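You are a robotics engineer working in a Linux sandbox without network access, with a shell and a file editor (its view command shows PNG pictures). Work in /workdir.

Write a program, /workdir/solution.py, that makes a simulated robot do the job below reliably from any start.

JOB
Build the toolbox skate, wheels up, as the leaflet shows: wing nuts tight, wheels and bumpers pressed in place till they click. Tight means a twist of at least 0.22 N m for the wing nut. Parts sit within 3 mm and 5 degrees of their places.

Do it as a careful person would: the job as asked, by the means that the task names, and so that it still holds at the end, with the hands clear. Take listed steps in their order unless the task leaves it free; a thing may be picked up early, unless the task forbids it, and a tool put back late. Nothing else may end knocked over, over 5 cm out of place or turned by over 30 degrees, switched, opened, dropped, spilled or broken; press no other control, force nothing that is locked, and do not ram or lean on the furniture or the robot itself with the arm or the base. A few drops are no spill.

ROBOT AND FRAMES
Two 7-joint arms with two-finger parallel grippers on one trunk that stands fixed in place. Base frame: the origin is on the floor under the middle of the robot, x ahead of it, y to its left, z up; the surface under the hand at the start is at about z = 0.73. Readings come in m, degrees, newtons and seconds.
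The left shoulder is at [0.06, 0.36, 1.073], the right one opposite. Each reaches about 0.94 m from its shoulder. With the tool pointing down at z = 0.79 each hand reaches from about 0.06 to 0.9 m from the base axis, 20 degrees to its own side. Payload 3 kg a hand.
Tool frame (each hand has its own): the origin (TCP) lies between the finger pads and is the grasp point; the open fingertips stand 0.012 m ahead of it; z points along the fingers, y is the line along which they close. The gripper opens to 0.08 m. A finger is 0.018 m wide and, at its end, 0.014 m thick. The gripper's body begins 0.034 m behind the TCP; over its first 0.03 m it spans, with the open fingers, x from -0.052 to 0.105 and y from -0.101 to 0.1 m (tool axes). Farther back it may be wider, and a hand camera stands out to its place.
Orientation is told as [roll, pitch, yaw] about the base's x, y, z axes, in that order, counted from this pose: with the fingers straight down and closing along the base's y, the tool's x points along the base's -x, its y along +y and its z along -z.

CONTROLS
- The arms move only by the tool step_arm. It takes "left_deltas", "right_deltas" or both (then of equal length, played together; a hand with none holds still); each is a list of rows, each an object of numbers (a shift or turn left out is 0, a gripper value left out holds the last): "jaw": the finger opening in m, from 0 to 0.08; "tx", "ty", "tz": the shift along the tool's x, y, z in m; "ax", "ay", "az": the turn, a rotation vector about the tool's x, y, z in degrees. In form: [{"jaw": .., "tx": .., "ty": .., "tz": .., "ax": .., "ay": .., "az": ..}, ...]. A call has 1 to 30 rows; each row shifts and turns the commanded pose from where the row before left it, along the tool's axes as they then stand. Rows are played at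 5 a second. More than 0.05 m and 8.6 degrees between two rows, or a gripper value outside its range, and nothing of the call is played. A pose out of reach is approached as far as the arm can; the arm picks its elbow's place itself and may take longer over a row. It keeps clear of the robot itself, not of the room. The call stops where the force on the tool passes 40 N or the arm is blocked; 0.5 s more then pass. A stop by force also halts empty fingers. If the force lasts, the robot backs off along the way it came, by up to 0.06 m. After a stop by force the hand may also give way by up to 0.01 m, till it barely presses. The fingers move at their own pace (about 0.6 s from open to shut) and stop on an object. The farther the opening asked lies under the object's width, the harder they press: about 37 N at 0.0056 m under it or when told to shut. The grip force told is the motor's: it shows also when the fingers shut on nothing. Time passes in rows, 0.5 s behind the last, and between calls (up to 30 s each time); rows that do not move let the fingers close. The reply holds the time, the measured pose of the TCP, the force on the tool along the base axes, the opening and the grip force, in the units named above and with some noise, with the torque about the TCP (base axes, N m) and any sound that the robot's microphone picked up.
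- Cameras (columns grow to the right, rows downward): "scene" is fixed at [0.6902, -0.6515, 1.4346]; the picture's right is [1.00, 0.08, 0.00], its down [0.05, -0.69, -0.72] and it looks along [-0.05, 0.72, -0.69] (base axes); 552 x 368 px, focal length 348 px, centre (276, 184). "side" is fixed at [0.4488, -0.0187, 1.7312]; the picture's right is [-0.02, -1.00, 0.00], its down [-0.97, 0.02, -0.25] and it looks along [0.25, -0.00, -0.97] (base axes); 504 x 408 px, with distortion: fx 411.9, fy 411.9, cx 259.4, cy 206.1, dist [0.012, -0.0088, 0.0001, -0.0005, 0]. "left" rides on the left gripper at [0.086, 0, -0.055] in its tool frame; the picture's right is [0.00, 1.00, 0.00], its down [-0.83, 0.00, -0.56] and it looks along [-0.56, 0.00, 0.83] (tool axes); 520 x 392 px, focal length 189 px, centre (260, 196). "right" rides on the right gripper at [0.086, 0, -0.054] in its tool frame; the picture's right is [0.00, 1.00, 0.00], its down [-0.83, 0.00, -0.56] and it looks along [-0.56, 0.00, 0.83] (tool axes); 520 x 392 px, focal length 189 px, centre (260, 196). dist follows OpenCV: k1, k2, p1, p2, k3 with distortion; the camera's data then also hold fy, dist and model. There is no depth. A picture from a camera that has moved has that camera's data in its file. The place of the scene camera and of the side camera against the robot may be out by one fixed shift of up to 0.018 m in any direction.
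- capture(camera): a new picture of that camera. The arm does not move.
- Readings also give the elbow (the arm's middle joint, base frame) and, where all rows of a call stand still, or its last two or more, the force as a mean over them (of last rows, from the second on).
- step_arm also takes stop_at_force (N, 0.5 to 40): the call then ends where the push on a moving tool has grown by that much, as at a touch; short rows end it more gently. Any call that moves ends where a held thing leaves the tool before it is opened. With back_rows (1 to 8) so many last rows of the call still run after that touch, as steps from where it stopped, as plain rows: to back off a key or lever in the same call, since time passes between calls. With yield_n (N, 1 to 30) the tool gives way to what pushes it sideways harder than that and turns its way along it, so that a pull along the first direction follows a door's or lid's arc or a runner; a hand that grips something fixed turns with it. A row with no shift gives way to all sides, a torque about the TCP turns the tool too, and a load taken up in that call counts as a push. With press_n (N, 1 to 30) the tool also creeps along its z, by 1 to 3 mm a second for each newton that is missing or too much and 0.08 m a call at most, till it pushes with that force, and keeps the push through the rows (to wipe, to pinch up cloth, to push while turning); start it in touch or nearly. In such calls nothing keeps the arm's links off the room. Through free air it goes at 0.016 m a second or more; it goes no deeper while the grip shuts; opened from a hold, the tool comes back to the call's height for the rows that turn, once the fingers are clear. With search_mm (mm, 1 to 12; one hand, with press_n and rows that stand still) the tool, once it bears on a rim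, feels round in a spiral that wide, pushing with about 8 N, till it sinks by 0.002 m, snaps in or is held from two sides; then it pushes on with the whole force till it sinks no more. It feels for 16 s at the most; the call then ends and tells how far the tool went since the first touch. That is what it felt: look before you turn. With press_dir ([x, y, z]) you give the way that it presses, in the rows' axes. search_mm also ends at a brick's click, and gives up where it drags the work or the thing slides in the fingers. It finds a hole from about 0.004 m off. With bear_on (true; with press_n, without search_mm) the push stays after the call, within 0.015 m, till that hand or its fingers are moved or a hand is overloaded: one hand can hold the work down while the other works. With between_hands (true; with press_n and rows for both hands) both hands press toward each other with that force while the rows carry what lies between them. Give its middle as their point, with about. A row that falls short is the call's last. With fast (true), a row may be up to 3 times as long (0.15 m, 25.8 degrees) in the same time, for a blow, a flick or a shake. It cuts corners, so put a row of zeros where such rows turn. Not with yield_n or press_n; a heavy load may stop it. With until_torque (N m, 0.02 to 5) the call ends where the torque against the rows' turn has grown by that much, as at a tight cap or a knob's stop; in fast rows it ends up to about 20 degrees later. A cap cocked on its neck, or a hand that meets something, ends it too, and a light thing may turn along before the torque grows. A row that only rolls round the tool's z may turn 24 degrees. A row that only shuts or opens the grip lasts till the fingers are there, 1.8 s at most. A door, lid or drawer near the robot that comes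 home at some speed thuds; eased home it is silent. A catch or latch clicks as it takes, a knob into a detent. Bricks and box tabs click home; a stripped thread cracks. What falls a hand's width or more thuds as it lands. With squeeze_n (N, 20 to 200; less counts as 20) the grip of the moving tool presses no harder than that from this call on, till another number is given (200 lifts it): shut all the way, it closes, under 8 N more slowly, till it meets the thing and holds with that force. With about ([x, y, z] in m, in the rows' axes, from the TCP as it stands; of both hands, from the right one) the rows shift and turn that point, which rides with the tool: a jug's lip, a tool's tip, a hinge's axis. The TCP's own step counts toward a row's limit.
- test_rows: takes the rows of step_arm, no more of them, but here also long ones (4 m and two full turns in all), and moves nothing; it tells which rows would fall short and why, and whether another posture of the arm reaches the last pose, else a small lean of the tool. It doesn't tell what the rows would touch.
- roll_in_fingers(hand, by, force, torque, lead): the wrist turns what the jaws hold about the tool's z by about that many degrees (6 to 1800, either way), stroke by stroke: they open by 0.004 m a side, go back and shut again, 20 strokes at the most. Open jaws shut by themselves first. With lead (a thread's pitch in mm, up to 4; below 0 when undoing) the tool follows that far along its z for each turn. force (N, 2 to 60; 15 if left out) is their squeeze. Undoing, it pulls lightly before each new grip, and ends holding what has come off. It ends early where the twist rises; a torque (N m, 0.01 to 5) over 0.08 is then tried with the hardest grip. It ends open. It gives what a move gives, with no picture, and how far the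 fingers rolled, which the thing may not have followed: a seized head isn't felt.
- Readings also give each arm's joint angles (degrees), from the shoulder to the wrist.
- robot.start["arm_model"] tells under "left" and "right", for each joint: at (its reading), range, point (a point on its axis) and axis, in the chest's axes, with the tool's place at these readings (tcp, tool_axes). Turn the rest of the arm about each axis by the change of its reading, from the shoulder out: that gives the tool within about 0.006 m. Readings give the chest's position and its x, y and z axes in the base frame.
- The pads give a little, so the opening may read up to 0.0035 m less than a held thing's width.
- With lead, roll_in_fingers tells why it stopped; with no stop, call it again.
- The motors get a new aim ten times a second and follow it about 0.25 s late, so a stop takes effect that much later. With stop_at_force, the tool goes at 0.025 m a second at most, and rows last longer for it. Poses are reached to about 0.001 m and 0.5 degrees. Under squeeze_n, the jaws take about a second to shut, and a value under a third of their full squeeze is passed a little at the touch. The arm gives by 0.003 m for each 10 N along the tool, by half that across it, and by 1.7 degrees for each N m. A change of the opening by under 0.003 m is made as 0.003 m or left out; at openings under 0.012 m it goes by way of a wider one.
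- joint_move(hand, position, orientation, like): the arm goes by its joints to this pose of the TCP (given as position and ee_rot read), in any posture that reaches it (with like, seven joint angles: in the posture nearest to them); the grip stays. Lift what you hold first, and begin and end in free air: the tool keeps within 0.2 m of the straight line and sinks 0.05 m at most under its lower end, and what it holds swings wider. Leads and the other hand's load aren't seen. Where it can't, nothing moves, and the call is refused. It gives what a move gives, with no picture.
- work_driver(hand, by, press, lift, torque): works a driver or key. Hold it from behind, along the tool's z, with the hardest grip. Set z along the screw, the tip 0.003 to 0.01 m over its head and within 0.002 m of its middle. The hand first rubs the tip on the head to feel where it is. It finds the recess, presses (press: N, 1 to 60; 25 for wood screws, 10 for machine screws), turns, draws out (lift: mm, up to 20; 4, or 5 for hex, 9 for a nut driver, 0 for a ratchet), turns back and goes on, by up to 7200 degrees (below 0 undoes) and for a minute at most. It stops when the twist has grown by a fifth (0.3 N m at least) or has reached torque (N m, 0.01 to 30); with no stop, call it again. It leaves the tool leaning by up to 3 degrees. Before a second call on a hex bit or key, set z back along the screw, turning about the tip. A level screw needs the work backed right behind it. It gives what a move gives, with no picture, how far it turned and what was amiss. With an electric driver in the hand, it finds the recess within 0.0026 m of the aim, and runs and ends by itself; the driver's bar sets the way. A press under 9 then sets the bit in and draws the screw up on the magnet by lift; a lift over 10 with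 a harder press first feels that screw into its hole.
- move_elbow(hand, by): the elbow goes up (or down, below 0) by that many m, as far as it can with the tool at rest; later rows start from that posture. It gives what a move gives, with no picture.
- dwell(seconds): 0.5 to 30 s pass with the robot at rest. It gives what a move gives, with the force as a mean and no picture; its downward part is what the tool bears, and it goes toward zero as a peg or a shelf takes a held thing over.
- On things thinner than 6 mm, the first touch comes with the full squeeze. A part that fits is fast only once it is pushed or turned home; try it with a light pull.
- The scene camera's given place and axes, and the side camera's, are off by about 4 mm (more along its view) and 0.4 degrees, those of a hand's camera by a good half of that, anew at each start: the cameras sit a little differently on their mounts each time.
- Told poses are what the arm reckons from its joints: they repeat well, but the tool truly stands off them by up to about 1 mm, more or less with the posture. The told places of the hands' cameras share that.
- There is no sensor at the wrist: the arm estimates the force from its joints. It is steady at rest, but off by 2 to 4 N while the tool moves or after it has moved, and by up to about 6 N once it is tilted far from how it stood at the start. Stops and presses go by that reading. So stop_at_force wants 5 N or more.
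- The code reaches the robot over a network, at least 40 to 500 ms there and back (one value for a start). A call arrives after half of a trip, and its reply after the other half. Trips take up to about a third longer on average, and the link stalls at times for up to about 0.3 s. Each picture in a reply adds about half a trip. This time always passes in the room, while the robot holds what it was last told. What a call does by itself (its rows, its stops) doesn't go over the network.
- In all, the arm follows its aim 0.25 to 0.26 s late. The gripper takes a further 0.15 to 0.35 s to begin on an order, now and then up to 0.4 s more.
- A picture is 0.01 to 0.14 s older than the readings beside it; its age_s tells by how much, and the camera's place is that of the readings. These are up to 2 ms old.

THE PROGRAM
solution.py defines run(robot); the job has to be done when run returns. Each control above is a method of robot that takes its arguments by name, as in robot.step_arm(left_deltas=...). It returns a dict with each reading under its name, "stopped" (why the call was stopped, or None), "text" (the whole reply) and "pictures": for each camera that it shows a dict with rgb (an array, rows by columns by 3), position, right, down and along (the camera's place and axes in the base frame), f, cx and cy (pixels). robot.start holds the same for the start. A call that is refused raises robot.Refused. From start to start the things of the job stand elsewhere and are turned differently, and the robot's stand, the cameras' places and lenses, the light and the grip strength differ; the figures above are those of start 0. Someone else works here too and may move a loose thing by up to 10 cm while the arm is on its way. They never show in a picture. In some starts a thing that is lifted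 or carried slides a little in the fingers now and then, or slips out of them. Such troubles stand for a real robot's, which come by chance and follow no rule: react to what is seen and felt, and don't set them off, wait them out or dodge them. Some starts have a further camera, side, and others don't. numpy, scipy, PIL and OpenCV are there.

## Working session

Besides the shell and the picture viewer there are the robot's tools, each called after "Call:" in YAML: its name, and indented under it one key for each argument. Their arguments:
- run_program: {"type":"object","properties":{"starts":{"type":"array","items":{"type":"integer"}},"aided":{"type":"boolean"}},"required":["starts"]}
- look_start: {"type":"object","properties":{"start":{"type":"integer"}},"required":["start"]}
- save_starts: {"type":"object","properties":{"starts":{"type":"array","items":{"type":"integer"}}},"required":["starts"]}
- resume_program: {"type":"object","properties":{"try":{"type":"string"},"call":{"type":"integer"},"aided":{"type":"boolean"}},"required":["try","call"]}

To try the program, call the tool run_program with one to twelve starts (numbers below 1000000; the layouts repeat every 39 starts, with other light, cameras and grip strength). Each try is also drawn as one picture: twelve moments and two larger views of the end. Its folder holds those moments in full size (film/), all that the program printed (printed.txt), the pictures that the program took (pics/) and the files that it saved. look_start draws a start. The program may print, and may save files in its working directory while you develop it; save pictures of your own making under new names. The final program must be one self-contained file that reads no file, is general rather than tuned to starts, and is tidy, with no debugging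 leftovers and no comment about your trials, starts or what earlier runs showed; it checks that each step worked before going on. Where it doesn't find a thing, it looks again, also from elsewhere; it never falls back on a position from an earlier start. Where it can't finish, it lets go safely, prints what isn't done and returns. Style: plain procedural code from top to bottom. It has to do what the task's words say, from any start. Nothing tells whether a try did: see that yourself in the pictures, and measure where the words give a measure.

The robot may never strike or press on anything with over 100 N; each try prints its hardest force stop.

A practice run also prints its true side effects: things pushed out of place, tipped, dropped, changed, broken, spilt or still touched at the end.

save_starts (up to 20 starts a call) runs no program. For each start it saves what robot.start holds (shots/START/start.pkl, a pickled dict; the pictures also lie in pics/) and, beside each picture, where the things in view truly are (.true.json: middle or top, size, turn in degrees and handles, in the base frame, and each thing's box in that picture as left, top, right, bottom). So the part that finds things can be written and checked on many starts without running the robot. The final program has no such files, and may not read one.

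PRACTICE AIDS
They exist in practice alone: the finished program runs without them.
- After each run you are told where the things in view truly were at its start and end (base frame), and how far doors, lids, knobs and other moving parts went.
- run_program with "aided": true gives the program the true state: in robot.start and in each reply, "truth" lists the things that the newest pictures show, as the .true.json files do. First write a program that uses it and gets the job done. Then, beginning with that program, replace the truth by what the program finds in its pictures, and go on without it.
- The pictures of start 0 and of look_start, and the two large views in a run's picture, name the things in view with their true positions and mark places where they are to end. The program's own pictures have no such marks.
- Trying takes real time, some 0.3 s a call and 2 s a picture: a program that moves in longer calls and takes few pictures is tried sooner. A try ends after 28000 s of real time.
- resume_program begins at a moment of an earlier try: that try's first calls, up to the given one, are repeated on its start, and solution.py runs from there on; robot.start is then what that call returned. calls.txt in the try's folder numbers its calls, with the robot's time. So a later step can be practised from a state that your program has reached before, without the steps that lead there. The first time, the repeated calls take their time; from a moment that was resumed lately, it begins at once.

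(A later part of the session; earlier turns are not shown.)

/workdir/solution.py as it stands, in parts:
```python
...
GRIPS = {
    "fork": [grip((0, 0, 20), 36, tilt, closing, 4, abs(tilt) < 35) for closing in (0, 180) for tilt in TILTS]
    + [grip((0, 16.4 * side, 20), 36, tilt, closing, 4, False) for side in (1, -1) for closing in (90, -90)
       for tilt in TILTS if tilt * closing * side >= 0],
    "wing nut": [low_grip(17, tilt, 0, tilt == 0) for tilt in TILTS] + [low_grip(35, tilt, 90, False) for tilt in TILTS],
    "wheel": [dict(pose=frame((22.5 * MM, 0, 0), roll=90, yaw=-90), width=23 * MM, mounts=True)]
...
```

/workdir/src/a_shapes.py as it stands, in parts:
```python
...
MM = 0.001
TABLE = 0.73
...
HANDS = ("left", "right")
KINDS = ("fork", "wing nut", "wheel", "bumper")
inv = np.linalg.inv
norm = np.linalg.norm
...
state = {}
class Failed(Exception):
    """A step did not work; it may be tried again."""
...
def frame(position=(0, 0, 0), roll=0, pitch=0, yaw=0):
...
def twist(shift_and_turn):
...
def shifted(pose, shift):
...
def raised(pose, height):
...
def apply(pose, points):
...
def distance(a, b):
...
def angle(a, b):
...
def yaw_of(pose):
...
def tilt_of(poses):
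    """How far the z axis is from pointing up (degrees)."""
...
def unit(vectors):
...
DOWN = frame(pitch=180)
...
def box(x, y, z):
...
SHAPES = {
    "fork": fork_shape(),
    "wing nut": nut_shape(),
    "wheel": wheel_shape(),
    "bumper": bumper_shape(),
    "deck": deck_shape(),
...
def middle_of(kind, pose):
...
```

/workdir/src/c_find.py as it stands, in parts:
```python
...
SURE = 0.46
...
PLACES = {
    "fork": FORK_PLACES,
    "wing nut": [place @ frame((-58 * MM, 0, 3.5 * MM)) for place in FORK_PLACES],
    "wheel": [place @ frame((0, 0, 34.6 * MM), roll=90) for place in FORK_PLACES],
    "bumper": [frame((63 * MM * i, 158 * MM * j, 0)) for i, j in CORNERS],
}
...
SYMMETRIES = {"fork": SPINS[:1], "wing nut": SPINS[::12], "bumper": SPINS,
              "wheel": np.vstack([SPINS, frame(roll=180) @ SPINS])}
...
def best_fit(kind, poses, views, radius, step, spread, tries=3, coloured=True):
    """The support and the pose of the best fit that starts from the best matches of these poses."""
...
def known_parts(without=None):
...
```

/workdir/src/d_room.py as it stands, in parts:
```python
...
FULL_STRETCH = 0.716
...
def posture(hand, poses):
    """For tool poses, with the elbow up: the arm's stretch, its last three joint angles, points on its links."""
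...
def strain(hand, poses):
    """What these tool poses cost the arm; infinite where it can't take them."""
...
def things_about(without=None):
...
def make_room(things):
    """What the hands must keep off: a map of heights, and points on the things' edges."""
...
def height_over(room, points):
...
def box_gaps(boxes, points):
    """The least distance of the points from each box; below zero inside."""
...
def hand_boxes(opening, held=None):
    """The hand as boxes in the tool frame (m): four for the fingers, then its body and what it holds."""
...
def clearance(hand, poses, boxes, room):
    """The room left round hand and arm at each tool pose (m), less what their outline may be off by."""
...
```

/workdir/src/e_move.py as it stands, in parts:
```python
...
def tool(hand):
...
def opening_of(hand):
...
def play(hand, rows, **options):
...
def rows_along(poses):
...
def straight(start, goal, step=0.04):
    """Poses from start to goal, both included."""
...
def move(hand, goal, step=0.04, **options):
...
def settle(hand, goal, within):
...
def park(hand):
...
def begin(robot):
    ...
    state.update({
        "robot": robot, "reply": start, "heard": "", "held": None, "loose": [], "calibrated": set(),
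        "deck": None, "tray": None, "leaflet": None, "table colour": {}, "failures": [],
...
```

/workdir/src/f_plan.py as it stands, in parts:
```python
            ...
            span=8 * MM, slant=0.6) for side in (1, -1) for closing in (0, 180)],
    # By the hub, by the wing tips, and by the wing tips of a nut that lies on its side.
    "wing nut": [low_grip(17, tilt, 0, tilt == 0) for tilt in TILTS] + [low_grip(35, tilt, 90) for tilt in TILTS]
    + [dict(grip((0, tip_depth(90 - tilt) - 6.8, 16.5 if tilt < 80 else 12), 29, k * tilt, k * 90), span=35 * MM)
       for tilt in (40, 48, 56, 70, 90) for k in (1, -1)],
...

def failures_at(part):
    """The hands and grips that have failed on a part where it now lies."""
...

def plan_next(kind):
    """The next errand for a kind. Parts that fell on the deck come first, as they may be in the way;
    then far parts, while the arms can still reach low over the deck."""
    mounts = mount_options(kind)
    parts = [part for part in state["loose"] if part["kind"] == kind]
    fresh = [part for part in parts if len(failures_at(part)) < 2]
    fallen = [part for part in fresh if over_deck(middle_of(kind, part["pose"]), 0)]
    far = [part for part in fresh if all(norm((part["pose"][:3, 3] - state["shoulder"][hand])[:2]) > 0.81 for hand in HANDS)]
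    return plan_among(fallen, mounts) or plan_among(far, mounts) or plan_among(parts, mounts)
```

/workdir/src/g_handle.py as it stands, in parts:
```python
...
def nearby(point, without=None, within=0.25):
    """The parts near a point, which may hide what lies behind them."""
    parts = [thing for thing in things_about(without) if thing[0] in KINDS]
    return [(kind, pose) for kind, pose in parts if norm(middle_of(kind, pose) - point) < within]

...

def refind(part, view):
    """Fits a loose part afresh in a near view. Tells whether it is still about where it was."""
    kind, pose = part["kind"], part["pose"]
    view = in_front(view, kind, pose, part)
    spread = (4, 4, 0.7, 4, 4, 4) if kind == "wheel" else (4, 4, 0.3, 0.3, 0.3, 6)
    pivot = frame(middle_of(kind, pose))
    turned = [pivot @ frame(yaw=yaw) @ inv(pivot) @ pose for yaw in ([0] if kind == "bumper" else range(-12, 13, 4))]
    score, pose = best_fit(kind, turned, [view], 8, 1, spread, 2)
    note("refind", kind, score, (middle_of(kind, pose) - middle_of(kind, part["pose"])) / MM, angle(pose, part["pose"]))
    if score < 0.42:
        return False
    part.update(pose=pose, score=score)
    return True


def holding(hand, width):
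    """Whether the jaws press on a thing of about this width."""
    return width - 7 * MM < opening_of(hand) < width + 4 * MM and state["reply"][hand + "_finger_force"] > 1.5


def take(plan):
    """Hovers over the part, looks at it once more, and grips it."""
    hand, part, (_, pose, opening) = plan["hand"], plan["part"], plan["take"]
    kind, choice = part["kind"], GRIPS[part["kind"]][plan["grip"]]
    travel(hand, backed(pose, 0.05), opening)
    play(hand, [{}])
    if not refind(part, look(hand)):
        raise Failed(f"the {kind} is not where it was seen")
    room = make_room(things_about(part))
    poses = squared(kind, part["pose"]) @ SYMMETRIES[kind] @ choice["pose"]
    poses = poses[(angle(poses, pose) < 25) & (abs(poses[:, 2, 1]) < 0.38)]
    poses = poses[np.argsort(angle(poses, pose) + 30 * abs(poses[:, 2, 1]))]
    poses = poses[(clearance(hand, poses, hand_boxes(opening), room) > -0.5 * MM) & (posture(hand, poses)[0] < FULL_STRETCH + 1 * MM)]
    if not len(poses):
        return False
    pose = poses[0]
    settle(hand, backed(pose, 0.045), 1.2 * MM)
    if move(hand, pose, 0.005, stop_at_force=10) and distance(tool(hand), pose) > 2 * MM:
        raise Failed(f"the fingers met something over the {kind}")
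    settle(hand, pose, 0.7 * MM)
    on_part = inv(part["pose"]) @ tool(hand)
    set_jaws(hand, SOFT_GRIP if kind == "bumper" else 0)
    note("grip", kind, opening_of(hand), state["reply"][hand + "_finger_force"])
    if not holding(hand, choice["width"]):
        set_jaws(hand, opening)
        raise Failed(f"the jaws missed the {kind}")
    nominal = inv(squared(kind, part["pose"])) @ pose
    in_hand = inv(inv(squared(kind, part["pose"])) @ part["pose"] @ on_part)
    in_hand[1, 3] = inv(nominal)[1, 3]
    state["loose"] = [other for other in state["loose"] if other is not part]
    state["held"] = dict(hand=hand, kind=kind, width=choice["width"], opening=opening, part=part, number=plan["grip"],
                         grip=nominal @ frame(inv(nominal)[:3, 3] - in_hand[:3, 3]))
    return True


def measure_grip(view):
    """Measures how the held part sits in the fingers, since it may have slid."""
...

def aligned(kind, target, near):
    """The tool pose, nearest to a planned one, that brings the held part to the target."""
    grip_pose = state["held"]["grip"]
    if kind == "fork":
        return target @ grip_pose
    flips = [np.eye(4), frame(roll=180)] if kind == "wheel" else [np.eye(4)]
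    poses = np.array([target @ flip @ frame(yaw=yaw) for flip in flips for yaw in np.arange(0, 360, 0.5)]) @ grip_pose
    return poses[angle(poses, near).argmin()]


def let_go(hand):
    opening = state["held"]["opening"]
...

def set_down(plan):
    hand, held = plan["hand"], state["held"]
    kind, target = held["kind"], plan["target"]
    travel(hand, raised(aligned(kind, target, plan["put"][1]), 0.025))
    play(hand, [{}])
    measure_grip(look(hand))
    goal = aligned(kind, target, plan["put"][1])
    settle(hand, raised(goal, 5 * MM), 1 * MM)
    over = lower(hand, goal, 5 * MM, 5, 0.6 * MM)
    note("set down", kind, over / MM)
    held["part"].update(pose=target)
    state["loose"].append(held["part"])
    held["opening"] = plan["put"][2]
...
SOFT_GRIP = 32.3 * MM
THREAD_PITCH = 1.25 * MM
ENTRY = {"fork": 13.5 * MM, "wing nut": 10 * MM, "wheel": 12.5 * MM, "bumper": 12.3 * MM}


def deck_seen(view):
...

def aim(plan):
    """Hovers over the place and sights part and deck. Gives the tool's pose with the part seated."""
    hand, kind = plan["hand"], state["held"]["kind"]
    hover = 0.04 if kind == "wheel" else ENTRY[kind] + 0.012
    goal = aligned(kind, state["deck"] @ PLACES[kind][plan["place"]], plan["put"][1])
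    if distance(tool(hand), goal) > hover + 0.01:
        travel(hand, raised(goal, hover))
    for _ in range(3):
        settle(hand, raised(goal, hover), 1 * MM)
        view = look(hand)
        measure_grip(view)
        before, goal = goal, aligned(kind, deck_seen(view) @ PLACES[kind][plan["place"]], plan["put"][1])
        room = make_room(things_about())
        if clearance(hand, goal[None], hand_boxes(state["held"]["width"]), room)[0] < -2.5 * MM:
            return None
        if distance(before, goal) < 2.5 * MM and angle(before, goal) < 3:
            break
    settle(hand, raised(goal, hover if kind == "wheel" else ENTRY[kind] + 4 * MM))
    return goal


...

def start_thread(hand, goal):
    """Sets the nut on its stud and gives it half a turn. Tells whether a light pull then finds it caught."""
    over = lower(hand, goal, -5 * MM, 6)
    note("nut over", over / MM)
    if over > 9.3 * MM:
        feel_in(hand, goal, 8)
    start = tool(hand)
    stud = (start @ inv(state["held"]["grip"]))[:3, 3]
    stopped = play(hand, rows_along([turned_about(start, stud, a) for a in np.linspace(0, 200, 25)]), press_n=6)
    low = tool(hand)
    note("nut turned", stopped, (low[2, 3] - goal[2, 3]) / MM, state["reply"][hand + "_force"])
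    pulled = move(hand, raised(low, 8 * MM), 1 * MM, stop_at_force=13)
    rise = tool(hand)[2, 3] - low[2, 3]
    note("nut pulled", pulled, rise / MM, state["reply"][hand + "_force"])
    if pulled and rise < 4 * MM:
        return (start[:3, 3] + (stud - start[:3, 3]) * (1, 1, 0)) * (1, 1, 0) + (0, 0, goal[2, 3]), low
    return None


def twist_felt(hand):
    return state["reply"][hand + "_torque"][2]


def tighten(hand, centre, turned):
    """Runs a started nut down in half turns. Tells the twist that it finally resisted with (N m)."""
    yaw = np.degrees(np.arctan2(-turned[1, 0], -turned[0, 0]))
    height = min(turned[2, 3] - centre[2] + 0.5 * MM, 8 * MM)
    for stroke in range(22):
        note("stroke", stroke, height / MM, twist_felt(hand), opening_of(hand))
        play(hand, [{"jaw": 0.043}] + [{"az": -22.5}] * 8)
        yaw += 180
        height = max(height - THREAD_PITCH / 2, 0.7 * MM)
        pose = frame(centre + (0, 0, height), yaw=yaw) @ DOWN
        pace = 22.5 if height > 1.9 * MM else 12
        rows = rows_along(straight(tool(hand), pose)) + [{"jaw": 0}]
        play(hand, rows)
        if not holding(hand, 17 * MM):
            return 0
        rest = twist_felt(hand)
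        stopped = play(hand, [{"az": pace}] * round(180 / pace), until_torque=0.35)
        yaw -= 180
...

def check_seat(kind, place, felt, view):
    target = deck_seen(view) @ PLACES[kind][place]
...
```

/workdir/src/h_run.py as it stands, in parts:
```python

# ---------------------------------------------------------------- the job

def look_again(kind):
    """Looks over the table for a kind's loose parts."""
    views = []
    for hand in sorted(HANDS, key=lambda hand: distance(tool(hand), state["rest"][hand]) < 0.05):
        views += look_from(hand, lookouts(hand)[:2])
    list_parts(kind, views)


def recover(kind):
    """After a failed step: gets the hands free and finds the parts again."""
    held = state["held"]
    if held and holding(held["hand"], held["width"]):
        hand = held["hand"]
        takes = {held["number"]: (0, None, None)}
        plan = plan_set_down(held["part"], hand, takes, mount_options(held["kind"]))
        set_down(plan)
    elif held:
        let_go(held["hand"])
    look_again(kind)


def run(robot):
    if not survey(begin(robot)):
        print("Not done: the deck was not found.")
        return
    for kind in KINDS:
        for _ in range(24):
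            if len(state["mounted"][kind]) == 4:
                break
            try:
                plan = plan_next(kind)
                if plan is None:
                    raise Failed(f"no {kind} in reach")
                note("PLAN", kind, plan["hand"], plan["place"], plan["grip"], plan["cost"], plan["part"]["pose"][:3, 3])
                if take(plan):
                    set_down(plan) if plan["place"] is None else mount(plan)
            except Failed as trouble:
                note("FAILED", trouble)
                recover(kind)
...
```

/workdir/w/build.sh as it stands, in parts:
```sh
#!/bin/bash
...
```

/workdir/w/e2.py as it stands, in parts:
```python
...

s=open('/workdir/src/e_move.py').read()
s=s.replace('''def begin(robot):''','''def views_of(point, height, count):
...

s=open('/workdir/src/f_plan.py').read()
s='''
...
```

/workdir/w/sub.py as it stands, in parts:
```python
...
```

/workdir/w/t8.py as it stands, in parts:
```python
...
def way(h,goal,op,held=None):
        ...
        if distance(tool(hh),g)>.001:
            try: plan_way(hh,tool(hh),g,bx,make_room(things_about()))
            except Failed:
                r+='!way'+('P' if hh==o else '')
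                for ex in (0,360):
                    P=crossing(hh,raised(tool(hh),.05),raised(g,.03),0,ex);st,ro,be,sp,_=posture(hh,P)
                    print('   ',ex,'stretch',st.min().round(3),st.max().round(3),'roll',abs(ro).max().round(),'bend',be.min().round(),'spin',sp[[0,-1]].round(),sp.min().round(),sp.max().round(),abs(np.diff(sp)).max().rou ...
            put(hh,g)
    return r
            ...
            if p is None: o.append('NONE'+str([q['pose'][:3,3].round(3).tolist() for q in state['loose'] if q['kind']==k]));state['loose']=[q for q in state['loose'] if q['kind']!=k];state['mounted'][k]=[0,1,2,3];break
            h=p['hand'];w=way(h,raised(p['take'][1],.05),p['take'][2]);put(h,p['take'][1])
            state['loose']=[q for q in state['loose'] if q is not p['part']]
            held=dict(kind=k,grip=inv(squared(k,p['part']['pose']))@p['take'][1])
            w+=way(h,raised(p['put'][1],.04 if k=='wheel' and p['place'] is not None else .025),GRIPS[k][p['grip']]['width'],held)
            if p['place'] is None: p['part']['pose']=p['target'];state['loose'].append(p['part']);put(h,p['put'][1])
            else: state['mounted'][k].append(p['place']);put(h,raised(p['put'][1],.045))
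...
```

```bash
cd /workdir/w; cat > e3.py <<'E'
from sub import *
fn('g_handle.py','refind','''
def refind(part, view):
    """Fits a loose part afresh in a near view. Tells whether it is still about where it was."""
    kind, pose = part["kind"], part["pose"]
    view = in_front(view, kind, pose, part)
    level = kind != "wheel" and tilt_of(pose) < 2
    pivot = frame(middle_of(kind, pose))
    turned = [pivot @ frame(yaw=yaw) @ inv(pivot) @ pose for yaw in range(-12, 13, 4)]
    score, pose = best_fit(kind, turned, [view], 8, 1, (4, 4, 0.3, 0.3, 0.3, 6) if level else (4, 4, 0.7, 4, 4, 5), 2)
    note("refind", kind, score, (middle_of(kind, pose) - middle_of(kind, part["pose"])) / MM, angle(pose, part["pose"]))
    if score > SURE:
        part.update(pose=pose, score=score)
    return score > SURE
''')
fn('g_handle.py','holding','''
def holding(hand, width):
    """Whether the jaws press on a thing of about this width."""
    return (max(width - 7 * MM, 1 * MM) < opening_of(hand) < width + 6.5 * MM
            and state["reply"][hand + "_finger_force"] > 1.5)


def forget(part):
    """Strikes a part off the list; it is then looked for where it last was."""
    state["loose"] = [other for other in state["loose"] if other is not part]
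    state["lost at"] = middle_of(part["kind"], part["pose"])
''')
fn('g_handle.py','take','''
def take(plan):
    """Hovers over the part, looks at it once more, and grips it."""
    hand, part, (_, pose, opening) = plan["hand"], plan["part"], plan["take"]
    kind, choice = part["kind"], GRIPS[part["kind"]][plan["grip"]]
    travel(hand, backed(pose, 0.05), opening)
    if not refind(part, look(hand)):
        forget(part)
        raise Failed(f"the {kind} is not where it was seen")
    room = make_room(things_about(part))
    poses = squared(kind, part["pose"]) @ SYMMETRIES[kind] @ choice["pose"]
    poses = poses[(angle(poses, pose) < 25) & (abs(poses[:, 2, 1]) < choice["slant"] + 0.03)]
    poses = poses[np.argsort(angle(poses, pose) + 30 * abs(poses[:, 2, 1]))]
    poses = poses[(clearance(hand, poses, hand_boxes(opening), room) > -0.5 * MM)
                  & (posture(hand, poses)[0] < FULL_STRETCH + 1 * MM)]
    if not len(poses):
        raise Failed(f"the grip does not suit the {kind} as it lies")
    pose = poses[0]
    settle(hand, backed(pose, 0.05), 2.5 * MM)
    rows = rows_along(straight(tool(hand), backed(pose, 0.045), 0.005) + straight(backed(pose, 0.045), pose, 0.005)[1:])
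    forget(part)
    if play(hand, rows, stop_at_force=10) and distance(tool(hand), pose) > 2 * MM:
        note("met", (tool(hand) - pose)[:3, 3] / MM, state["reply"][hand + "_force"])
        move(hand, backed(pose, 0.05), 0.02)
        raise Failed(f"the fingers met something over the {kind}")
    settle(hand, pose, 1.3 * MM)
    set_jaws(hand, SOFT_GRIP if kind == "bumper" else 0)
    note("grip", kind, opening_of(hand) / MM, state["reply"][hand + "_finger_force"], (tool(hand) - pose)[:3, 3] / MM)
    if not holding(hand, choice["width"]):
        set_jaws(hand, opening)
        move(hand, backed(pose, 0.05), 0.02)
        raise Failed(f"the jaws missed the {kind}")
    state["lost at"] = None
    state["held"] = dict(hand=hand, kind=kind, width=choice["width"], opening=opening, number=plan["grip"],
                         grip=choice["held"])
''')
fn('g_handle.py','aligned','''
def aligned(kind, target, near):
    """The tool pose, nearest to a planned one, that brings the held part to the target."""
    turns = [frame(yaw=yaw) for yaw in np.arange(0, 360, 0.5)]
    if kind == "fork" or (kind == "wing nut" and tilt_of(target) > 5):
        turns = SYMMETRIES[kind]
    elif kind == "wheel":
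        turns += [frame(roll=180) @ turn for turn in turns]
    poses = target @ np.array(turns) @ state["held"]["grip"]
    return poses[angle(poses, near).argmin()]
''')
fn('g_handle.py','let_go','''
def let_go(hand, opening):
    """Opens the jaws and draws the hand back."""
    state["held"] = None
    rows = rows_along(straight(tool(hand), backed(tool(hand), 0.045), 0.015))
    play(hand, [{"jaw": float(min(opening, 0.08))}] + rows + [{}])
''')
fn('g_handle.py','set_down','''
def set_down(plan):
    hand, kind = plan["hand"], state["held"]["kind"]
    travel(hand, raised(aligned(kind, plan["release"], plan["put"][1]), 0.015))
    measure_grip(look(hand))
    goal = aligned(kind, plan["release"], plan["put"][1])
    settle(hand, raised(goal, 5 * MM), 2 * MM)
    over = lower(hand, goal, 5 * MM, 5, 0.8 * MM)
    note("set down", kind, over / MM)
    state["loose"].append(dict(kind=kind, pose=plan["rest"], score=1))
    let_go(hand, max(plan["put"][2], opening_of(hand) + 7 * MM))
''')
fn('g_handle.py','aim','''
def aim(plan):
    """Hovers over the place and sights part and deck. Gives the tool's pose with the part seated."""
    hand, kind = plan["hand"], state["held"]["kind"]
    hover = 0.04 if kind == "wheel" else ENTRY[kind] + 0.012
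    goal = aligned(kind, state["deck"] @ PLACES[kind][plan["place"]], plan["put"][1])
    if distance(tool(hand), goal) > hover + 0.01 or angle(tool(hand), goal) > 10:
        travel(hand, raised(goal, hover))
    for _ in range(3):
        settle(hand, raised(goal, hover), 2.5 * MM)
        view = look(hand)
        measure_grip(view)
        before, goal = goal, aligned(kind, deck_seen(view) @ PLACES[kind][plan["place"]], plan["put"][1])
        if clearance(hand, goal[None], hand_boxes(state["held"]["width"]), make_room(things_about()))[0] < -2.5 * MM:
            raise Failed(f"the {kind} has slid too far in the fingers")
        if distance(before, goal) < 4 * MM and angle(before, goal) < 4:
            break
    settle(hand, raised(goal, hover if kind == "wheel" else ENTRY[kind] + 4 * MM), 0.6 * MM)
    return goal
''')
s=open('/workdir/src/g_handle.py').read()
s=s[:s.index('def start_thread')]+'''def start_thread(hand, goal):
    """Sets the nut on its stud and gives it half a turn. If a light pull then finds it caught, gives the
    tool's place on the stud's axis."""
    over = lower(hand, goal, -5 * MM, 6)
    note("nut over", over / MM)
    if over > 9.5 * MM:
        feel_in(hand, goal, 8)
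    start = tool(hand)
    stud = (start @ inv(state["held"]["grip"]))[:3, 3]
    half_turn = [turned_about(start, stud, degrees) for degrees in np.linspace(0, 180, 23)]
    stopped = play(hand, rows_along(half_turn), press_n=6)
    low = tool(hand)
    note("nut turned", stopped, (low[2, 3] - goal[2, 3]) / MM, state["reply"][hand + "_force"])
    move(hand, raised(low, 8 * MM), 2 * MM)
    rise = tool(hand)[2, 3] - low[2, 3]
    note("nut pulled", rise / MM, state["reply"][hand + "_force"])
    if not holding(hand, state["held"]["width"]):
        raise Failed("the wing nut has left the fingers")
    if rise < 2.5 * MM:
        return np.r_[(start + low)[:2, 3] / 2, low[2, 3]]
    play(hand, [{"tz": -0.015}] + [{"az": -22.5}] * 8)
    return None


def twist_felt(hand):
    return state["reply"][hand + "_torque"][2]


def turn_rows(degrees, pace):
    count = int(np.ceil(abs(degrees) / pace))
    return [{"az": float(degrees / count)}] * count


def tighten(hand, centre, seated):
    """Runs a started nut down in half turns, from half a turn on. Tells whether it then resists the twist."""
    last = yaw_of(tool(hand))
    height = min(centre[2] - seated, 8 * MM)
    play(hand, [{"jaw": WING_ROOM}])
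    settle(hand, frame(np.r_[centre[:2], seated + height + 0.5 * MM], yaw=last + 180) @ DOWN, 0.6 * MM)
    turned = 180
    for stroke in range(24):
        if turned > 120:
            sink = float(np.clip(height, 0, THREAD_PITCH / 2))
            play(hand, [{"jaw": WING_ROOM}] * (stroke > 0) + turn_rows(-180, 22.5) + [{"tz": sink}, {"jaw": 0}])
            turned, height = turned - 180, height - sink
            if not holding(hand, state["held"]["width"]):
                return False
        slack = twist_felt(hand)
        stopped = play(hand, turn_rows(180 - turned, 22.5 if height > 2 * MM else 12), until_torque=0.35)
        note("stroke", stroke, height / MM, slack, twist_felt(hand), opening_of(hand) / MM, state["reply"][hand + "_force"], stopped)
        for _ in range(6 if stopped else 0):
            play(hand, turn_rows(9, 4.5) + [{}] * 2)
            note("tight", twist_felt(hand) - slack, yaw_of(tool(hand)))
            if twist_felt(hand) - slack > TIGHT:
                return True
        turned = (last - yaw_of(tool(hand)) + 270) % 360 - 90
    return False


def seat_nut(hand, goal):
    centre = start_thread(hand, goal)
    if centre is None:
        return False
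    if not tighten(hand, centre, goal[2, 3]):
        let_go(hand, WING_ROOM)
        state["lost at"] = centre
        raise Failed("the wing nut did not get tight")
    return True


def mount(plan):
    """Brings the held part to its place, seats it, lets go and checks it in a picture."""
    hand, kind = plan["hand"], state["held"]["kind"]
    seat = {"fork": seat_fork, "wing nut": seat_nut, "wheel": seat_wheel, "bumper": seat_bumper}[kind]
    for _ in range(3):
        goal = aim(plan)
        if seat(hand, goal):
            pose = tool(hand) @ inv(state["held"]["grip"])
            let_go(hand, plan["put"][2])
            state["mounted"][kind].append(plan["place"])
            check_seat(kind, plan["place"], pose, look(hand))
            return
        move(hand, raised(goal, 0.03), 0.01)
    raise Failed(f"the {kind} did not go in")


'''+s[s.index('def check_seat'):]
s=s.replace('THREAD_PITCH = 1.25 * MM\n','THREAD_PITCH = 1.25 * MM\nWING_ROOM = 42 * MM\nTIGHT = 0.45\n')
s=s.replace('''    parts = [thing for thing in things_about(without) if thing[0] in KINDS]
    return [(kind, pose) for kind, pose in parts if''','''    return [(kind, pose) for kind, pose in known_parts(without) if''')
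open('/workdir/src/g_handle.py','w').write(s)
sub('e_move.py','"held": None, "loose": [],','"held": None, "lost at": None, "loose": [],')
open('/workdir/src/h_run.py','w').write('''

# ---------------------------------------------------------------- the job

def put_aside():
    """Sets the held part down on the table, to take it afresh."""
    held = state["held"]
    plan = plan_set_down(held, held["hand"], {held["number"]: (0, None, None)}, mount_options(held["kind"]))
    if plan is None:
        raise Failed(f"no place to set the {held['kind']} down")
    set_down(plan)


def run_errand(plan):
    part = plan["part"]
    note("PLAN", part["kind"], plan["hand"], plan["place"], plan["grip"], plan["cost"], middle_of(part["kind"], part["pose"]))
    try:
        take(plan)
        set_down(plan) if plan["place"] is None else mount(plan)
    except Failed:
        state["failures"].append((part["kind"], middle_of(part["kind"], part["pose"]), (plan["hand"], plan["grip"])))
        raise


def advance(kind):
    """Does the next thing that is needed to get a kind mounted."""
    held = state["held"]
    if held and holding(held["hand"], held["width"]):
        put_aside()
    elif held:
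        state["lost at"] = tool(held["hand"])[:3, 3]
        let_go(held["hand"], held["opening"])
    elif state["lost at"] is not None:
        around, state["lost at"] = np.r_[state["lost at"][:2], TABLE + 0.01], None
        search(kind, around)
    else:
        plan = plan_next(kind)
        if plan:
            run_errand(plan)
        else:
            note("LOOK")
            state["loose"] = [part for part in state["loose"] if part["kind"] != kind]
            search(kind)


def run(robot):
    if not survey(begin(robot)):
        print("Not done: the deck was not found.")
        return
    for kind in KINDS:
        for _ in range(30):
            if len(state["mounted"][kind]) == 4:
                break
            try:
                advance(kind)
            except Failed as trouble:
                note("FAILED", trouble)
        if len(state["mounted"][kind]) < 4:
            break
    for hand in HANDS:
        park(hand)
''')
E
PYTHONPATH=/workdir/w python3 e3.py
python3 - <<'E'
s=open('/workdir/w/t8.py').read()
s=s.replace("plan_way(hh,tool(hh),g,bx,make_room(things_about()))","W=plan_way(hh,tool(hh),g,bx,make_room(things_about()),held is not None and hh==h)")
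a=s.index("                for ex in (0,360)");b=s.index("            put(hh,g)")
s=s[:a]+s[b:]
s=s.replace("grip=inv(squared(k,p['part']['pose']))@p['take'][1]","grip=GRIPS[k][p['grip']]['held']").replace("p['target']","p['rest']").replace("else .025)","else .025 if p['place'] is not None else .015)")
open('/workdir/w/t8.py','w').write(s)
E
cat > tail.py <<'E'


def note(*words):
    def f(w):
        if isinstance(w, (float, np.floating)): return '%.2f' % w
        if isinstance(w, (np.ndarray, tuple, list)) and len(w) and isinstance(w[0], (float, np.floating)):
            return '[' + ' '.join(('%.3f' if words[0] in ('PLAN', 'spot') else '%.1f') % x for x in w) + ']'
        return str(w).replace('\n', ' ')[:70]
    print('%d %.0fs' % (state['robot'].n, state['reply']['time_s']), *map(f, words), file=state['robot'].txt, flush=True)
    if words[0] in ('PLAN', 'FAILED', 'LOOK'):
        state['robot'].note({k: v for k, v in state.items() if k not in ('robot', 'reply', 'bare')})
    if words[0] in ('FAILED', 'LOOK'):
        state['robot'].bad += 1
        if state['robot'].bad > MAXBAD: raise SystemExit('too many failures')


MAXBAD = 14
_run = run
def run(robot):
    robot = Logged(robot); robot.txt = open('notes.txt', 'w'); robot.bad = 0
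    try: _run(robot)
    except SystemExit as e: print(e)
    print({k: len(v) for k, v in state['mounted'].items()}, 'failures', robot.bad)
E
(timeout 550 python3 t8.py 0 2 4 6 8 10 > a.txt 2>&1 &  timeout 550 python3 t8.py 1 3 5 7 9 11 > b.txt 2>&1; wait); cat a.txt b.txt
```

```text
0 R2 L0 L3 L1 | R_ R2 R1 L0 L3 | L0 R1 L^ R3 R^ R2 | R1 L0 L3 R2 39s
2 L0 L2 L3 NONE[[0.904, 0.275, 0.73]] | R0 R2 R1 R_ R3 | R^ R2 L^ L0 R^ R1 R^ R3 | R1 L0 R2 R3 65s
4 L0 L2 L3 L1 | L3 R1 R2 R0 | R1 L0 L^ L3 R^ R2 | R1 L0 L3 R2 48s
6 R2 L1 L0 L3 | R_ R1 L0 L3 R2 | R1 R^ R2 L^ L3 L^ L0 | L0 R1 R3 R2 68s
8 L0 L2 R1 L3 | R1 R3 R2 L0 | R1 R2 R^ R3 L^ R0 | R1 L0 R2 R3 50s
10 L0 L2 L3 R1 | R_(4) R1 R0 R2 R3 | R0 R^ R2 L^ L3 L^ R1 | R1 L3 L0 R2 75s
1 R1 L3 L0 L2 | L3 R1 R0 R2 | R^ R2 R^ R0 L^ L3 L^ R1 | R1 L3 R2 R0 102s
3 R2 L0 L3 NONE[[0.941, 0.283, 0.73]] | L2 R1 R_ R3 R_ L0 | L^(5) R^(4) R2 L3 L^ R1 R^ L0 | L0 R1 R3 R2 77s
5 R2 L0 L3 L1 | R1 R0 R2 R_ R3 | L0 L1 L^ L3 L^ R2 | L0 L3 R1 R2 57s
7 L0 L1 R2 R3 | R_ R3 R2 R1 R0 | R1 L^ R2 L^ L3 L^ L0 | L0 R1 R2 R3 67s
9 L0 L1 L3 L2 | L1 R0 R2 R3 | R^ R0 R^ L3 L^ L1 L^ R2 | R1 R2 R3 L0 92s
11 L0 R2 L1 L3 | L1 L3 R2 R0 | R1 L3 L^ R2 R^ R0 | L0 L3 R1 R2 54s
```

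```bash
cd /workdir/w; cat > t9.py <<'E'
exec(open('t8.py').read().split("if __name__")[0])
for s in range(39):
    setup(s);D=state['deck']
    for p in state['loose']:
        k=p['kind']
        if min(norm((p['pose'][:3,3]-state['shoulder'][h])[:2]) for h in HANDS)<0.74 and p['pose'][0,3]<D[0,3]+.1: continue
        room=make_room(things_about(p));o={h:grip_options(h,k,squared(k,p['pose']),room) for h in HANDS}
        c=min([v[0] for h in HANDS for v in o[h].values()],default=99)
        if c>5:
            h=min(HANDS,key=lambda h:norm(p['pose'][:3,3]-state['shoulder'][h]));d=(p['pose'][:3,3]-state['shoulder'][h])[:2]
            print(s,k,'cost %.1f'%c,p['pose'][:3,3].round(3),'rel deck',(p['pose']-D)[:2,3].round(3),'yaw %.0f'%yaw_of(p['pose']),'dist %.3f az %.0f'%(norm(d),np.degrees(np.arctan2(d[1],d[0]))),'tilt %.0f'%tilt_of(p['pose']),flush=True)
E
timeout 560 python3 t9.py
```

```text
2 fork cost 99.0 [0.904 0.275 0.73 ] rel deck [0.258 0.287] yaw -127 dist 0.849 az -6 tilt 0
3 fork cost 99.0 [0.941 0.283 0.73 ] rel deck [0.245 0.292] yaw -103 dist 0.884 az -5 tilt 0
14 fork cost 99.0 [0.863 0.293 0.73 ] rel deck [0.219 0.3  ] yaw -94 dist 0.806 az -5 tilt 0
17 wheel cost 99.0 [ 0.779 -0.079  0.749] rel deck [ 0.187 -0.171] yaw -94 dist 0.772 az 21 tilt 26
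23 fork cost 99.0 [0.937 0.423 0.73 ] rel deck [0.241 0.281] yaw -39 dist 0.879 az 4 tilt 0
24 wing nut cost 99.0 [ 0.919 -0.29   0.73 ] rel deck [ 0.323 -0.229] yaw -123 dist 0.862 az 5 tilt 0
27 bumper cost 5.9 [ 0.927 -0.357  0.73 ] rel deck [ 0.282 -0.295] yaw 20 dist 0.867 az 0 tilt 0
35 wing nut cost 99.0 [ 0.911 -0.207  0.73 ] rel deck [ 0.316 -0.244] yaw -52 dist 0.864 az 10 tilt 0
38 fork cost 5.8 [0.907 0.338 0.73 ] rel deck [0.264 0.348] yaw 122 dist 0.848 az -1 tilt 0
```

```bash
cd /workdir/w; cat > e4.py <<'E'
from sub import *
sub('f_plan.py','''    # By the hub, by the wing tips, and by the wing tips of a nut that lies on its side.
    "wing nut": [low_grip(17, tilt, 0, tilt == 0) for tilt in TILTS] + [low_grip(35, tilt, 90) for tilt in TILTS]
''','''    # By the hub, by the wing tips, askew so that the jaws turn it, and by the wing tips of a nut on its side.
    "wing nut": [low_grip(17, tilt, 0, tilt == 0) for tilt in TILTS] + [low_grip(35, tilt, 90) for tilt in TILTS]
    + [dict(low_grip(17, tilt), pose=low_grip(17, tilt, closing)["pose"], span=26 * MM)
       for tilt in TILTS[:1] + TILTS[5:] for closing in (15, -15, 30, -30, 45, -45)]
''')
sub('f_plan.py','''def failures_at(part):''','''def plan_drag(part):
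    """How to slide a part that no grip reaches into the open, with the shut fingers pressed on it."""
    kind = part["kind"]
    touches = box((-60, -48), (-9, 0, 9), [3.5]) * MM if kind == "fork" and tilt_of(part["pose"]) < 30 else None
    top = np.r_[middle_of(kind, part["pose"])[:2], apply(part["pose"], SHAPES[kind]["corners"])[:, 2].max()]
    leans = np.array([frame(pitch=tilt, yaw=heading) @ DOWN @ frame((-9 * MM * np.sign(tilt), 0, -12 * MM))
                      for heading in range(0, 360, 15) for tilt in range(-48, 49, 8)])
    poses = np.vstack([shifted(leans, touch + (0, 0, 1.5 * MM))
                       for touch in ([top] if touches is None else apply(part["pose"], touches))])
    room, room_without = make_room(things_about()), make_room(things_about(part))
    for hand in sorted(HANDS, key=lambda hand: norm(state["shoulder"][hand] - top)):
        costs = strain(hand, poses) + (180 - tilt_of(poses)) / 30
        for pose in poses[np.argsort(costs)[:np.isfinite(costs).sum()]]:
            if clearance(hand, pose[None], hand_boxes(0), room)[0] < 1 * MM:
                continue
            boxes = hand_boxes(0, dict(kind=kind, grip=inv(raised(part["pose"], 5 * MM)) @ pose))
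            inward = unit((state["shoulder"][hand] - top) * (1, 1, 0))
            for length, aside in ((length, aside) for length in (0.09, 0.06, 0.035) for aside in (0, 25, -25, 50, -50)):
                shift = apply(frame(yaw=aside), inward * length)
                way = np.array(straight(pose, shifted(pose, shift), 0.015)[1:])
                if clearance(hand, way, boxes, room_without).min() > 0:
                    return dict(part=part, hand=hand, grip=None, place=None, cost=0, touch=pose, shift=shift)
    return None


def failures_at(part):''')
fn('f_plan.py','plan_next','''
def plan_next(kind):
    """The next errand for a kind. Parts that fell on the deck come first, as they may be in the way;
    then far parts, while the arms can still reach low over the deck."""
    mounts = mount_options(kind)
    parts = [part for part in state["loose"] if part["kind"] == kind]
    fresh = [part for part in parts if len(failures_at(part)) < 2]
    fallen = [part for part in fresh if over_deck(middle_of(kind, part["pose"]), 0)]
    far = [part for part in fresh if all(norm((part["pose"][:3, 3] - state["shoulder"][hand])[:2]) > 0.8 for hand in HANDS)]
    for some, may_drag in ((fallen, False), (far, kind == "fork"), (parts, True)):
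        plan = plan_among(some, mounts)
        for part in some if may_drag else []:
            plan = plan or plan_drag(part)
        if plan:
            return plan
    return None
''')
sub('g_handle.py','''def measure_grip(view):''','''def drag(plan):
    """Presses the shut fingers on a part and slides it along the table."""
    hand, part = plan["hand"], plan["part"]
    before = middle_of(part["kind"], part["pose"])
    travel(hand, raised(plan["touch"], 0.05), 0)
    found = refind(part, look(hand))
    forget(part)
    if not found:
        raise Failed(f"the {part['kind']} is not where it was seen")
    touch = shifted(plan["touch"], np.clip(middle_of(part["kind"], part["pose"]) - before, -3 * MM, 3 * MM) * (1, 1, 0))
    move(hand, raised(touch, 0.01), 0.01, stop_at_force=10)
    note("touch", lower(hand, touch, 9 * MM, 5) / MM)
    rows = rows_along(straight(tool(hand), shifted(tool(hand), plan["shift"]), 5 * MM))
    play(hand, rows, press_n=5, press_dir=(-tool(hand)[2, :3]).tolist())
    note("dragged", state["reply"][hand + "_force"], (tool(hand) - touch)[:3, 3] / MM)
    move(hand, raised(tool(hand), 0.05), 0.02)
    state["lost at"] = before + plan["shift"]


def measure_grip(view):''')
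sub('h_run.py','''        take(plan)
        set_down(plan) if plan["place"] is None else mount(plan)
''','''        if plan["grip"] is None:
            drag(plan)
        else:
            take(plan)
            set_down(plan) if plan["place"] is None else mount(plan)
''')
E
PYTHONPATH=/workdir/w python3 e4.py
python3 - <<'E'
s=open('/workdir/w/t8.py').read()
s=s.replace("            h=p['hand'];w=way","""            if p['grip'] is None:
                o.append('drag%.0f/%.0f'%(norm(p['shift'])*1000,180-tilt_of(p['touch']))+way(p['hand'],raised(p['touch'],.05),0));p['part']['pose']=shifted(p['part']['pose'],p['shift']);continue
            h=p['hand'];w=way""")
open('/workdir/w/t8.py','w').write(s)
E
(timeout 570 python3 t8.py 2 14 17 24 12 13 > a.txt 2>&1 &  timeout 570 python3 t8.py 3 23 35 27 38 15 > b.txt 2>&1; wait); cat a.txt b.txt
```

```text
2 L0 L2 L3 NONE[[0.904, 0.275, 0.73]] | R_ R0 R2 R1 R3 | R^ R2 L^ L0 R^ R1 R^ R3 | R1 L0 R2 R3 76s
14 L0 L3 L2 L1 | R1 R3 R_ R2 L_ L0 | R^(4) L0 L2 L^ R1 R^ R3 | R1 L0 R2 L3 59s
17 L1(4) L3 R2 L0 | L1 R3 L0 L_ R2 | L0 L^ R2 R^ R1 drag90/0 R3(4) | L0 L3 L1 R2 60s
24 R2 L0 L3 L1 | L3 R0 R_ R2 NONE[[0.919, -0.29, 0.73]] | R0 R1 L2 L^ L3 | R1 R2 R0 L3 46s
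12 R2 L1 L3 L0(4) | R1 R3 R2 R0 | L0 L^ R2 R^ R3 L^ R1 | R1 L0 R3 R2 51s
13 L0 R2 L3 L1 | R2 L3 L1 R0 | L^ R1 R^ R2 R^(4) R0 R^(4) R3 | R1 R2 R3 R_ L0 95s
3 R2 L0 L3 NONE[[0.941, 0.283, 0.73]] | L2 R1 R_ R3 R_ L0 | L^(5) R^(4) R2 L3 L^ R1 R^ L0 | L0 R1 R3 R2 83s
23 L0 L2 L1 NONE[[0.937, 0.423, 0.73]] | R_ L1 R3 R_ L2 R_ L0 | R^ L2 L^ L0 L^ R3 R^ R1 | R1(4) L0 L2 R3 90s
35 R1 L0 L2 L3 | R1 R0 R_ R3 NONE[[0.911, -0.207, 0.73]] | R^ R2 R^ R1 L^ L0 L^ L3 | L0 L3 R1 R2 71s
27 R2 R0 L3 L1 | L3 L2 R1 R_ R0 | L^ L3 L^ L2 R^ R0 L^(4) R1 | R1 R_(6)!way R2 R3 R0(4) 65s
38 L0(6) L2 L3 R1 | R2 R0 L3 L1 | L0 R^ R2 R^ R1 L^ L3 | R1 R3 R2 R_ L0 45s
15 L0 L2 L3 R1 | R_ R2 L3 R_ L1 L_ L0 | L^ L3 L^ L0 R^ R2 R^ R1 | R1 L3 L0 R2 89s
```

```bash
cd /workdir/w; cat > t10.py <<'E'
exec(open('t8.py').read().split("if __name__")[0])
def parts_gap(hand,pose,boxes,room):
    corners = np.array([box(*sides) for sides in boxes]);centres = posture(hand, pose[None])[4][0]
    near = room["points"][norm(room["points"] - pose[:3, 3], axis=1) < 0.22]
    beside = box_gaps(boxes, apply(inv(pose), near));above = height_over(room, apply(pose, corners)).min(1)
    return np.round(np.r_[np.minimum(beside,above),norm(room["points"][::3, None] - centres, axis=2).min()-.058, height_over(room, centres).min()-.058]*1000).astype(int)
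for s,kind,h in ((2,'fork','left'),(3,'fork','left'),(23,'fork','left'),(24,'wing nut','right'),(35,'wing nut','right')):
    setup(s);part=max([p for p in state['loose'] if p['kind']==kind],key=lambda p:p['pose'][0,3]);room=make_room(things_about(part if kind!='fork' else None))
    if kind=='fork':
        leans = np.array([frame(pitch=tilt, yaw=heading) @ DOWN @ frame((-9 * MM * np.sign(tilt), 0, -12 * MM)) for heading in range(0, 360, 15) for tilt in range(-48, 49, 8)])
        poses=np.vstack([shifted(leans,t+(0,0,.0015)) for t in apply(part['pose'],box((-60, -48), (-9, 0, 9), [3.5])*MM)]);bx=hand_boxes(0)
    else:
        poses=np.vstack([part['pose']@SYMMETRIES[kind]@g['pose'] for g in GRIPS[kind]]);bx=hand_boxes(.03)
    ok=np.isfinite(strain(h,poses));print(s,'reach',ok.sum(),'min stretch',posture(h,poses)[0].min(),'leaflet',state['leaflet'][:3,3])
    poses=poses[ok]
    if len(poses):
        c=clearance(h,poses,bx,room)
        for i in np.argsort(-c)[:2]: print('  ',round(c[i]*1000,1),poses[i,:3,2].round(2),poses[i,:3,0].round(2),parts_gap(h,poses[i],bx,room))
E
python3 t10.py
```

```text
2 reach 66 min stretch 0.699276641252847 leaflet [ 0.8819 -0.0105  0.736 ]
   -11.6 [ 0.39 -0.11 -0.91] [-0.88  0.24 -0.41] [ -2  16  -4   1  -1  24  11   3   0  15  47  62 100]
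   -11.6 [ 0.39 -0.11 -0.91] [ 0.88 -0.24  0.41] [ -4   1  -2  16  -1  30  56  72  84  39  47  62 100]
3 reach 8 min stretch 0.7079831175262005 leaflet [ 0.9317 -0.0095  0.736 ]
   -22.7 [ 0.53  0.   -0.85] [-0.85  0.   -0.53] [-5 12 -5  4  2 23 -1  2  4 12 35 53 79]
   -22.7 [ 0.53 -0.   -0.85] [ 0.85 -0.    0.53] [-5  4 -5 12  2 19 52 68 80 40 35 53 79]
23 reach 305 min stretch 0.6665442447831367 leaflet [0.9321 0.142  0.736 ]
   -1.2 [ 0.19  0.19 -0.96] [0.68 0.68 0.28] [ -1  19  -1  19   7  40  48  63  74  53  58  84 125]
   -1.2 [ 0.19  0.19 -0.96] [-0.68 -0.68 -0.28] [ -1  19  -1  19   7  36   6   7   3  15  58  84 125]
24 reach 19 min stretch 0.7025285788763577 leaflet [ 0.8316 -0.0597  0.736 ]
   -620.7 [ 0.55  0.5  -0.67] [0.5  0.45 0.74] [   2   14 -124  -82  -12    7  -60  -48  -35   14   33   42   48]
   -620.7 [ 0.55  0.5  -0.67] [-0.5  -0.45 -0.74] [-124  -82    2   14  -12   18  -21  -22  -23  -11   33   42   48]
35 reach 17 min stretch 0.7040466235176301 leaflet [0.8307 0.0379 0.736 ]
   -6.5 [ 0.59  0.46 -0.67] [0.53 0.41 0.74] [ 2 14  2 14 -5 -4 17 14 11 24 18 48 50]
   -9.3 [ 0.51  0.4  -0.77] [-0.6  -0.47 -0.64] [ 2 17  2 17 -6 24 -7 -7 -6  4 29 41 54]
```

```bash
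cd /workdir/w; python3 - <<'E'
exec(open('dev.py').read())
ims=[]
for s in (2,3,23,24,35,17):
    d=shot(s);p=d['pictures'];c='side' if 'side' in p else 'scene'
    im=p['scene']['rgb'];ims.append(cv2.resize(im[20:330,150:500],None,fx=1.4,fy=1.4,interpolation=2))
sheet(ims,3)
E
```

```text
(no output)
```

View /workdir/w/m.png

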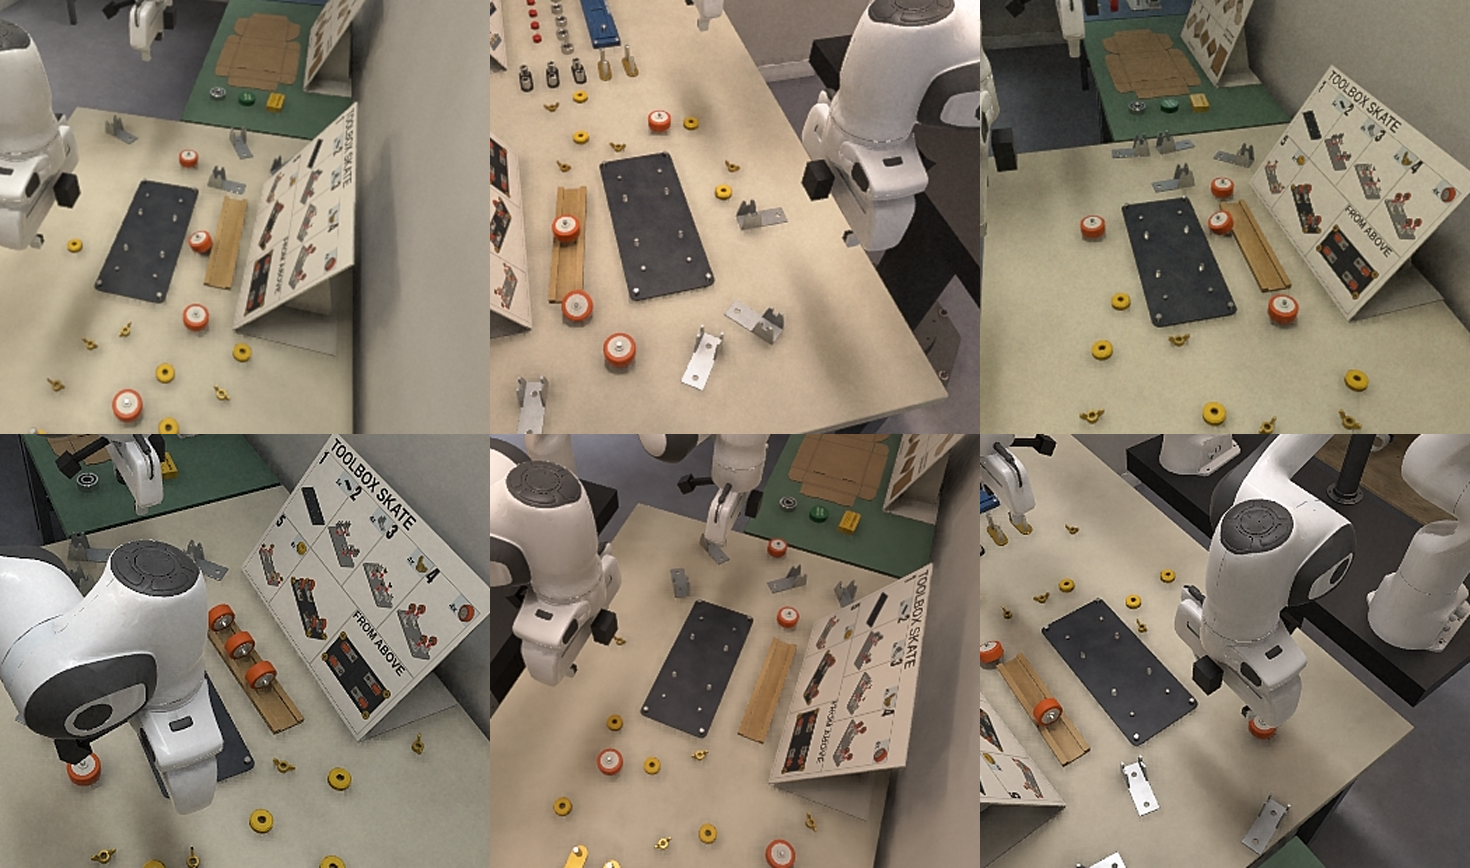

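```bash
cd /workdir/w; sed -i 's/frame((-9 \* MM \* np.sign(tilt), 0, -12 \* MM))/frame((9 * MM * np.sign(tilt), 0, -12 * MM))/' ../src/f_plan.py t10.py; python3 t10.py | head -9; cd ..; w/build.sh w/logger.py w/tail.py; python3 -m pyflakes solution.py 2>/dev/null | head
```

```text
2 reach 24 min stretch 0.7020103513944848 leaflet [ 0.8819 -0.0105  0.736 ]
   5.9 [ 0.64 -0.37 -0.67] [ 0.58 -0.33  0.74] [ 1  6  1 16  9 10 66 83 95 46 10 36 53]
   -3.7 [ 0.53  0.   -0.85] [-0.85  0.   -0.53] [ 1 18  1  2 -2 35  6  8 10 18 38 55 87]
3 reach 0 min stretch 0.7172695224755284 leaflet [ 0.9317 -0.0095  0.736 ]
23 reach 263 min stretch 0.6769486327684727 leaflet [0.9321 0.142  0.736 ]
   4.6 [ 0.45 -0.45 -0.77] [ 0.54 -0.54  0.64] [ 1 16  1 16 21 19 59 75 88 65 18 32 71]
   4.6 [ 0.62 -0.17 -0.77] [ 0.74 -0.2   0.64] [ 1 16  1 16 30 19 60 75 88 62 22 43 62]
24 reach 19 min stretch 0.7025285788763577 leaflet [ 0.8316 -0.0597  0.736 ]
   -620.7 [ 0.55  0.5  -0.67] [0.5  0.45 0.74] [   2   14 -124  -82  -12    7  -60  -48  -35   14   33   42   48]
1863 solution.py
```

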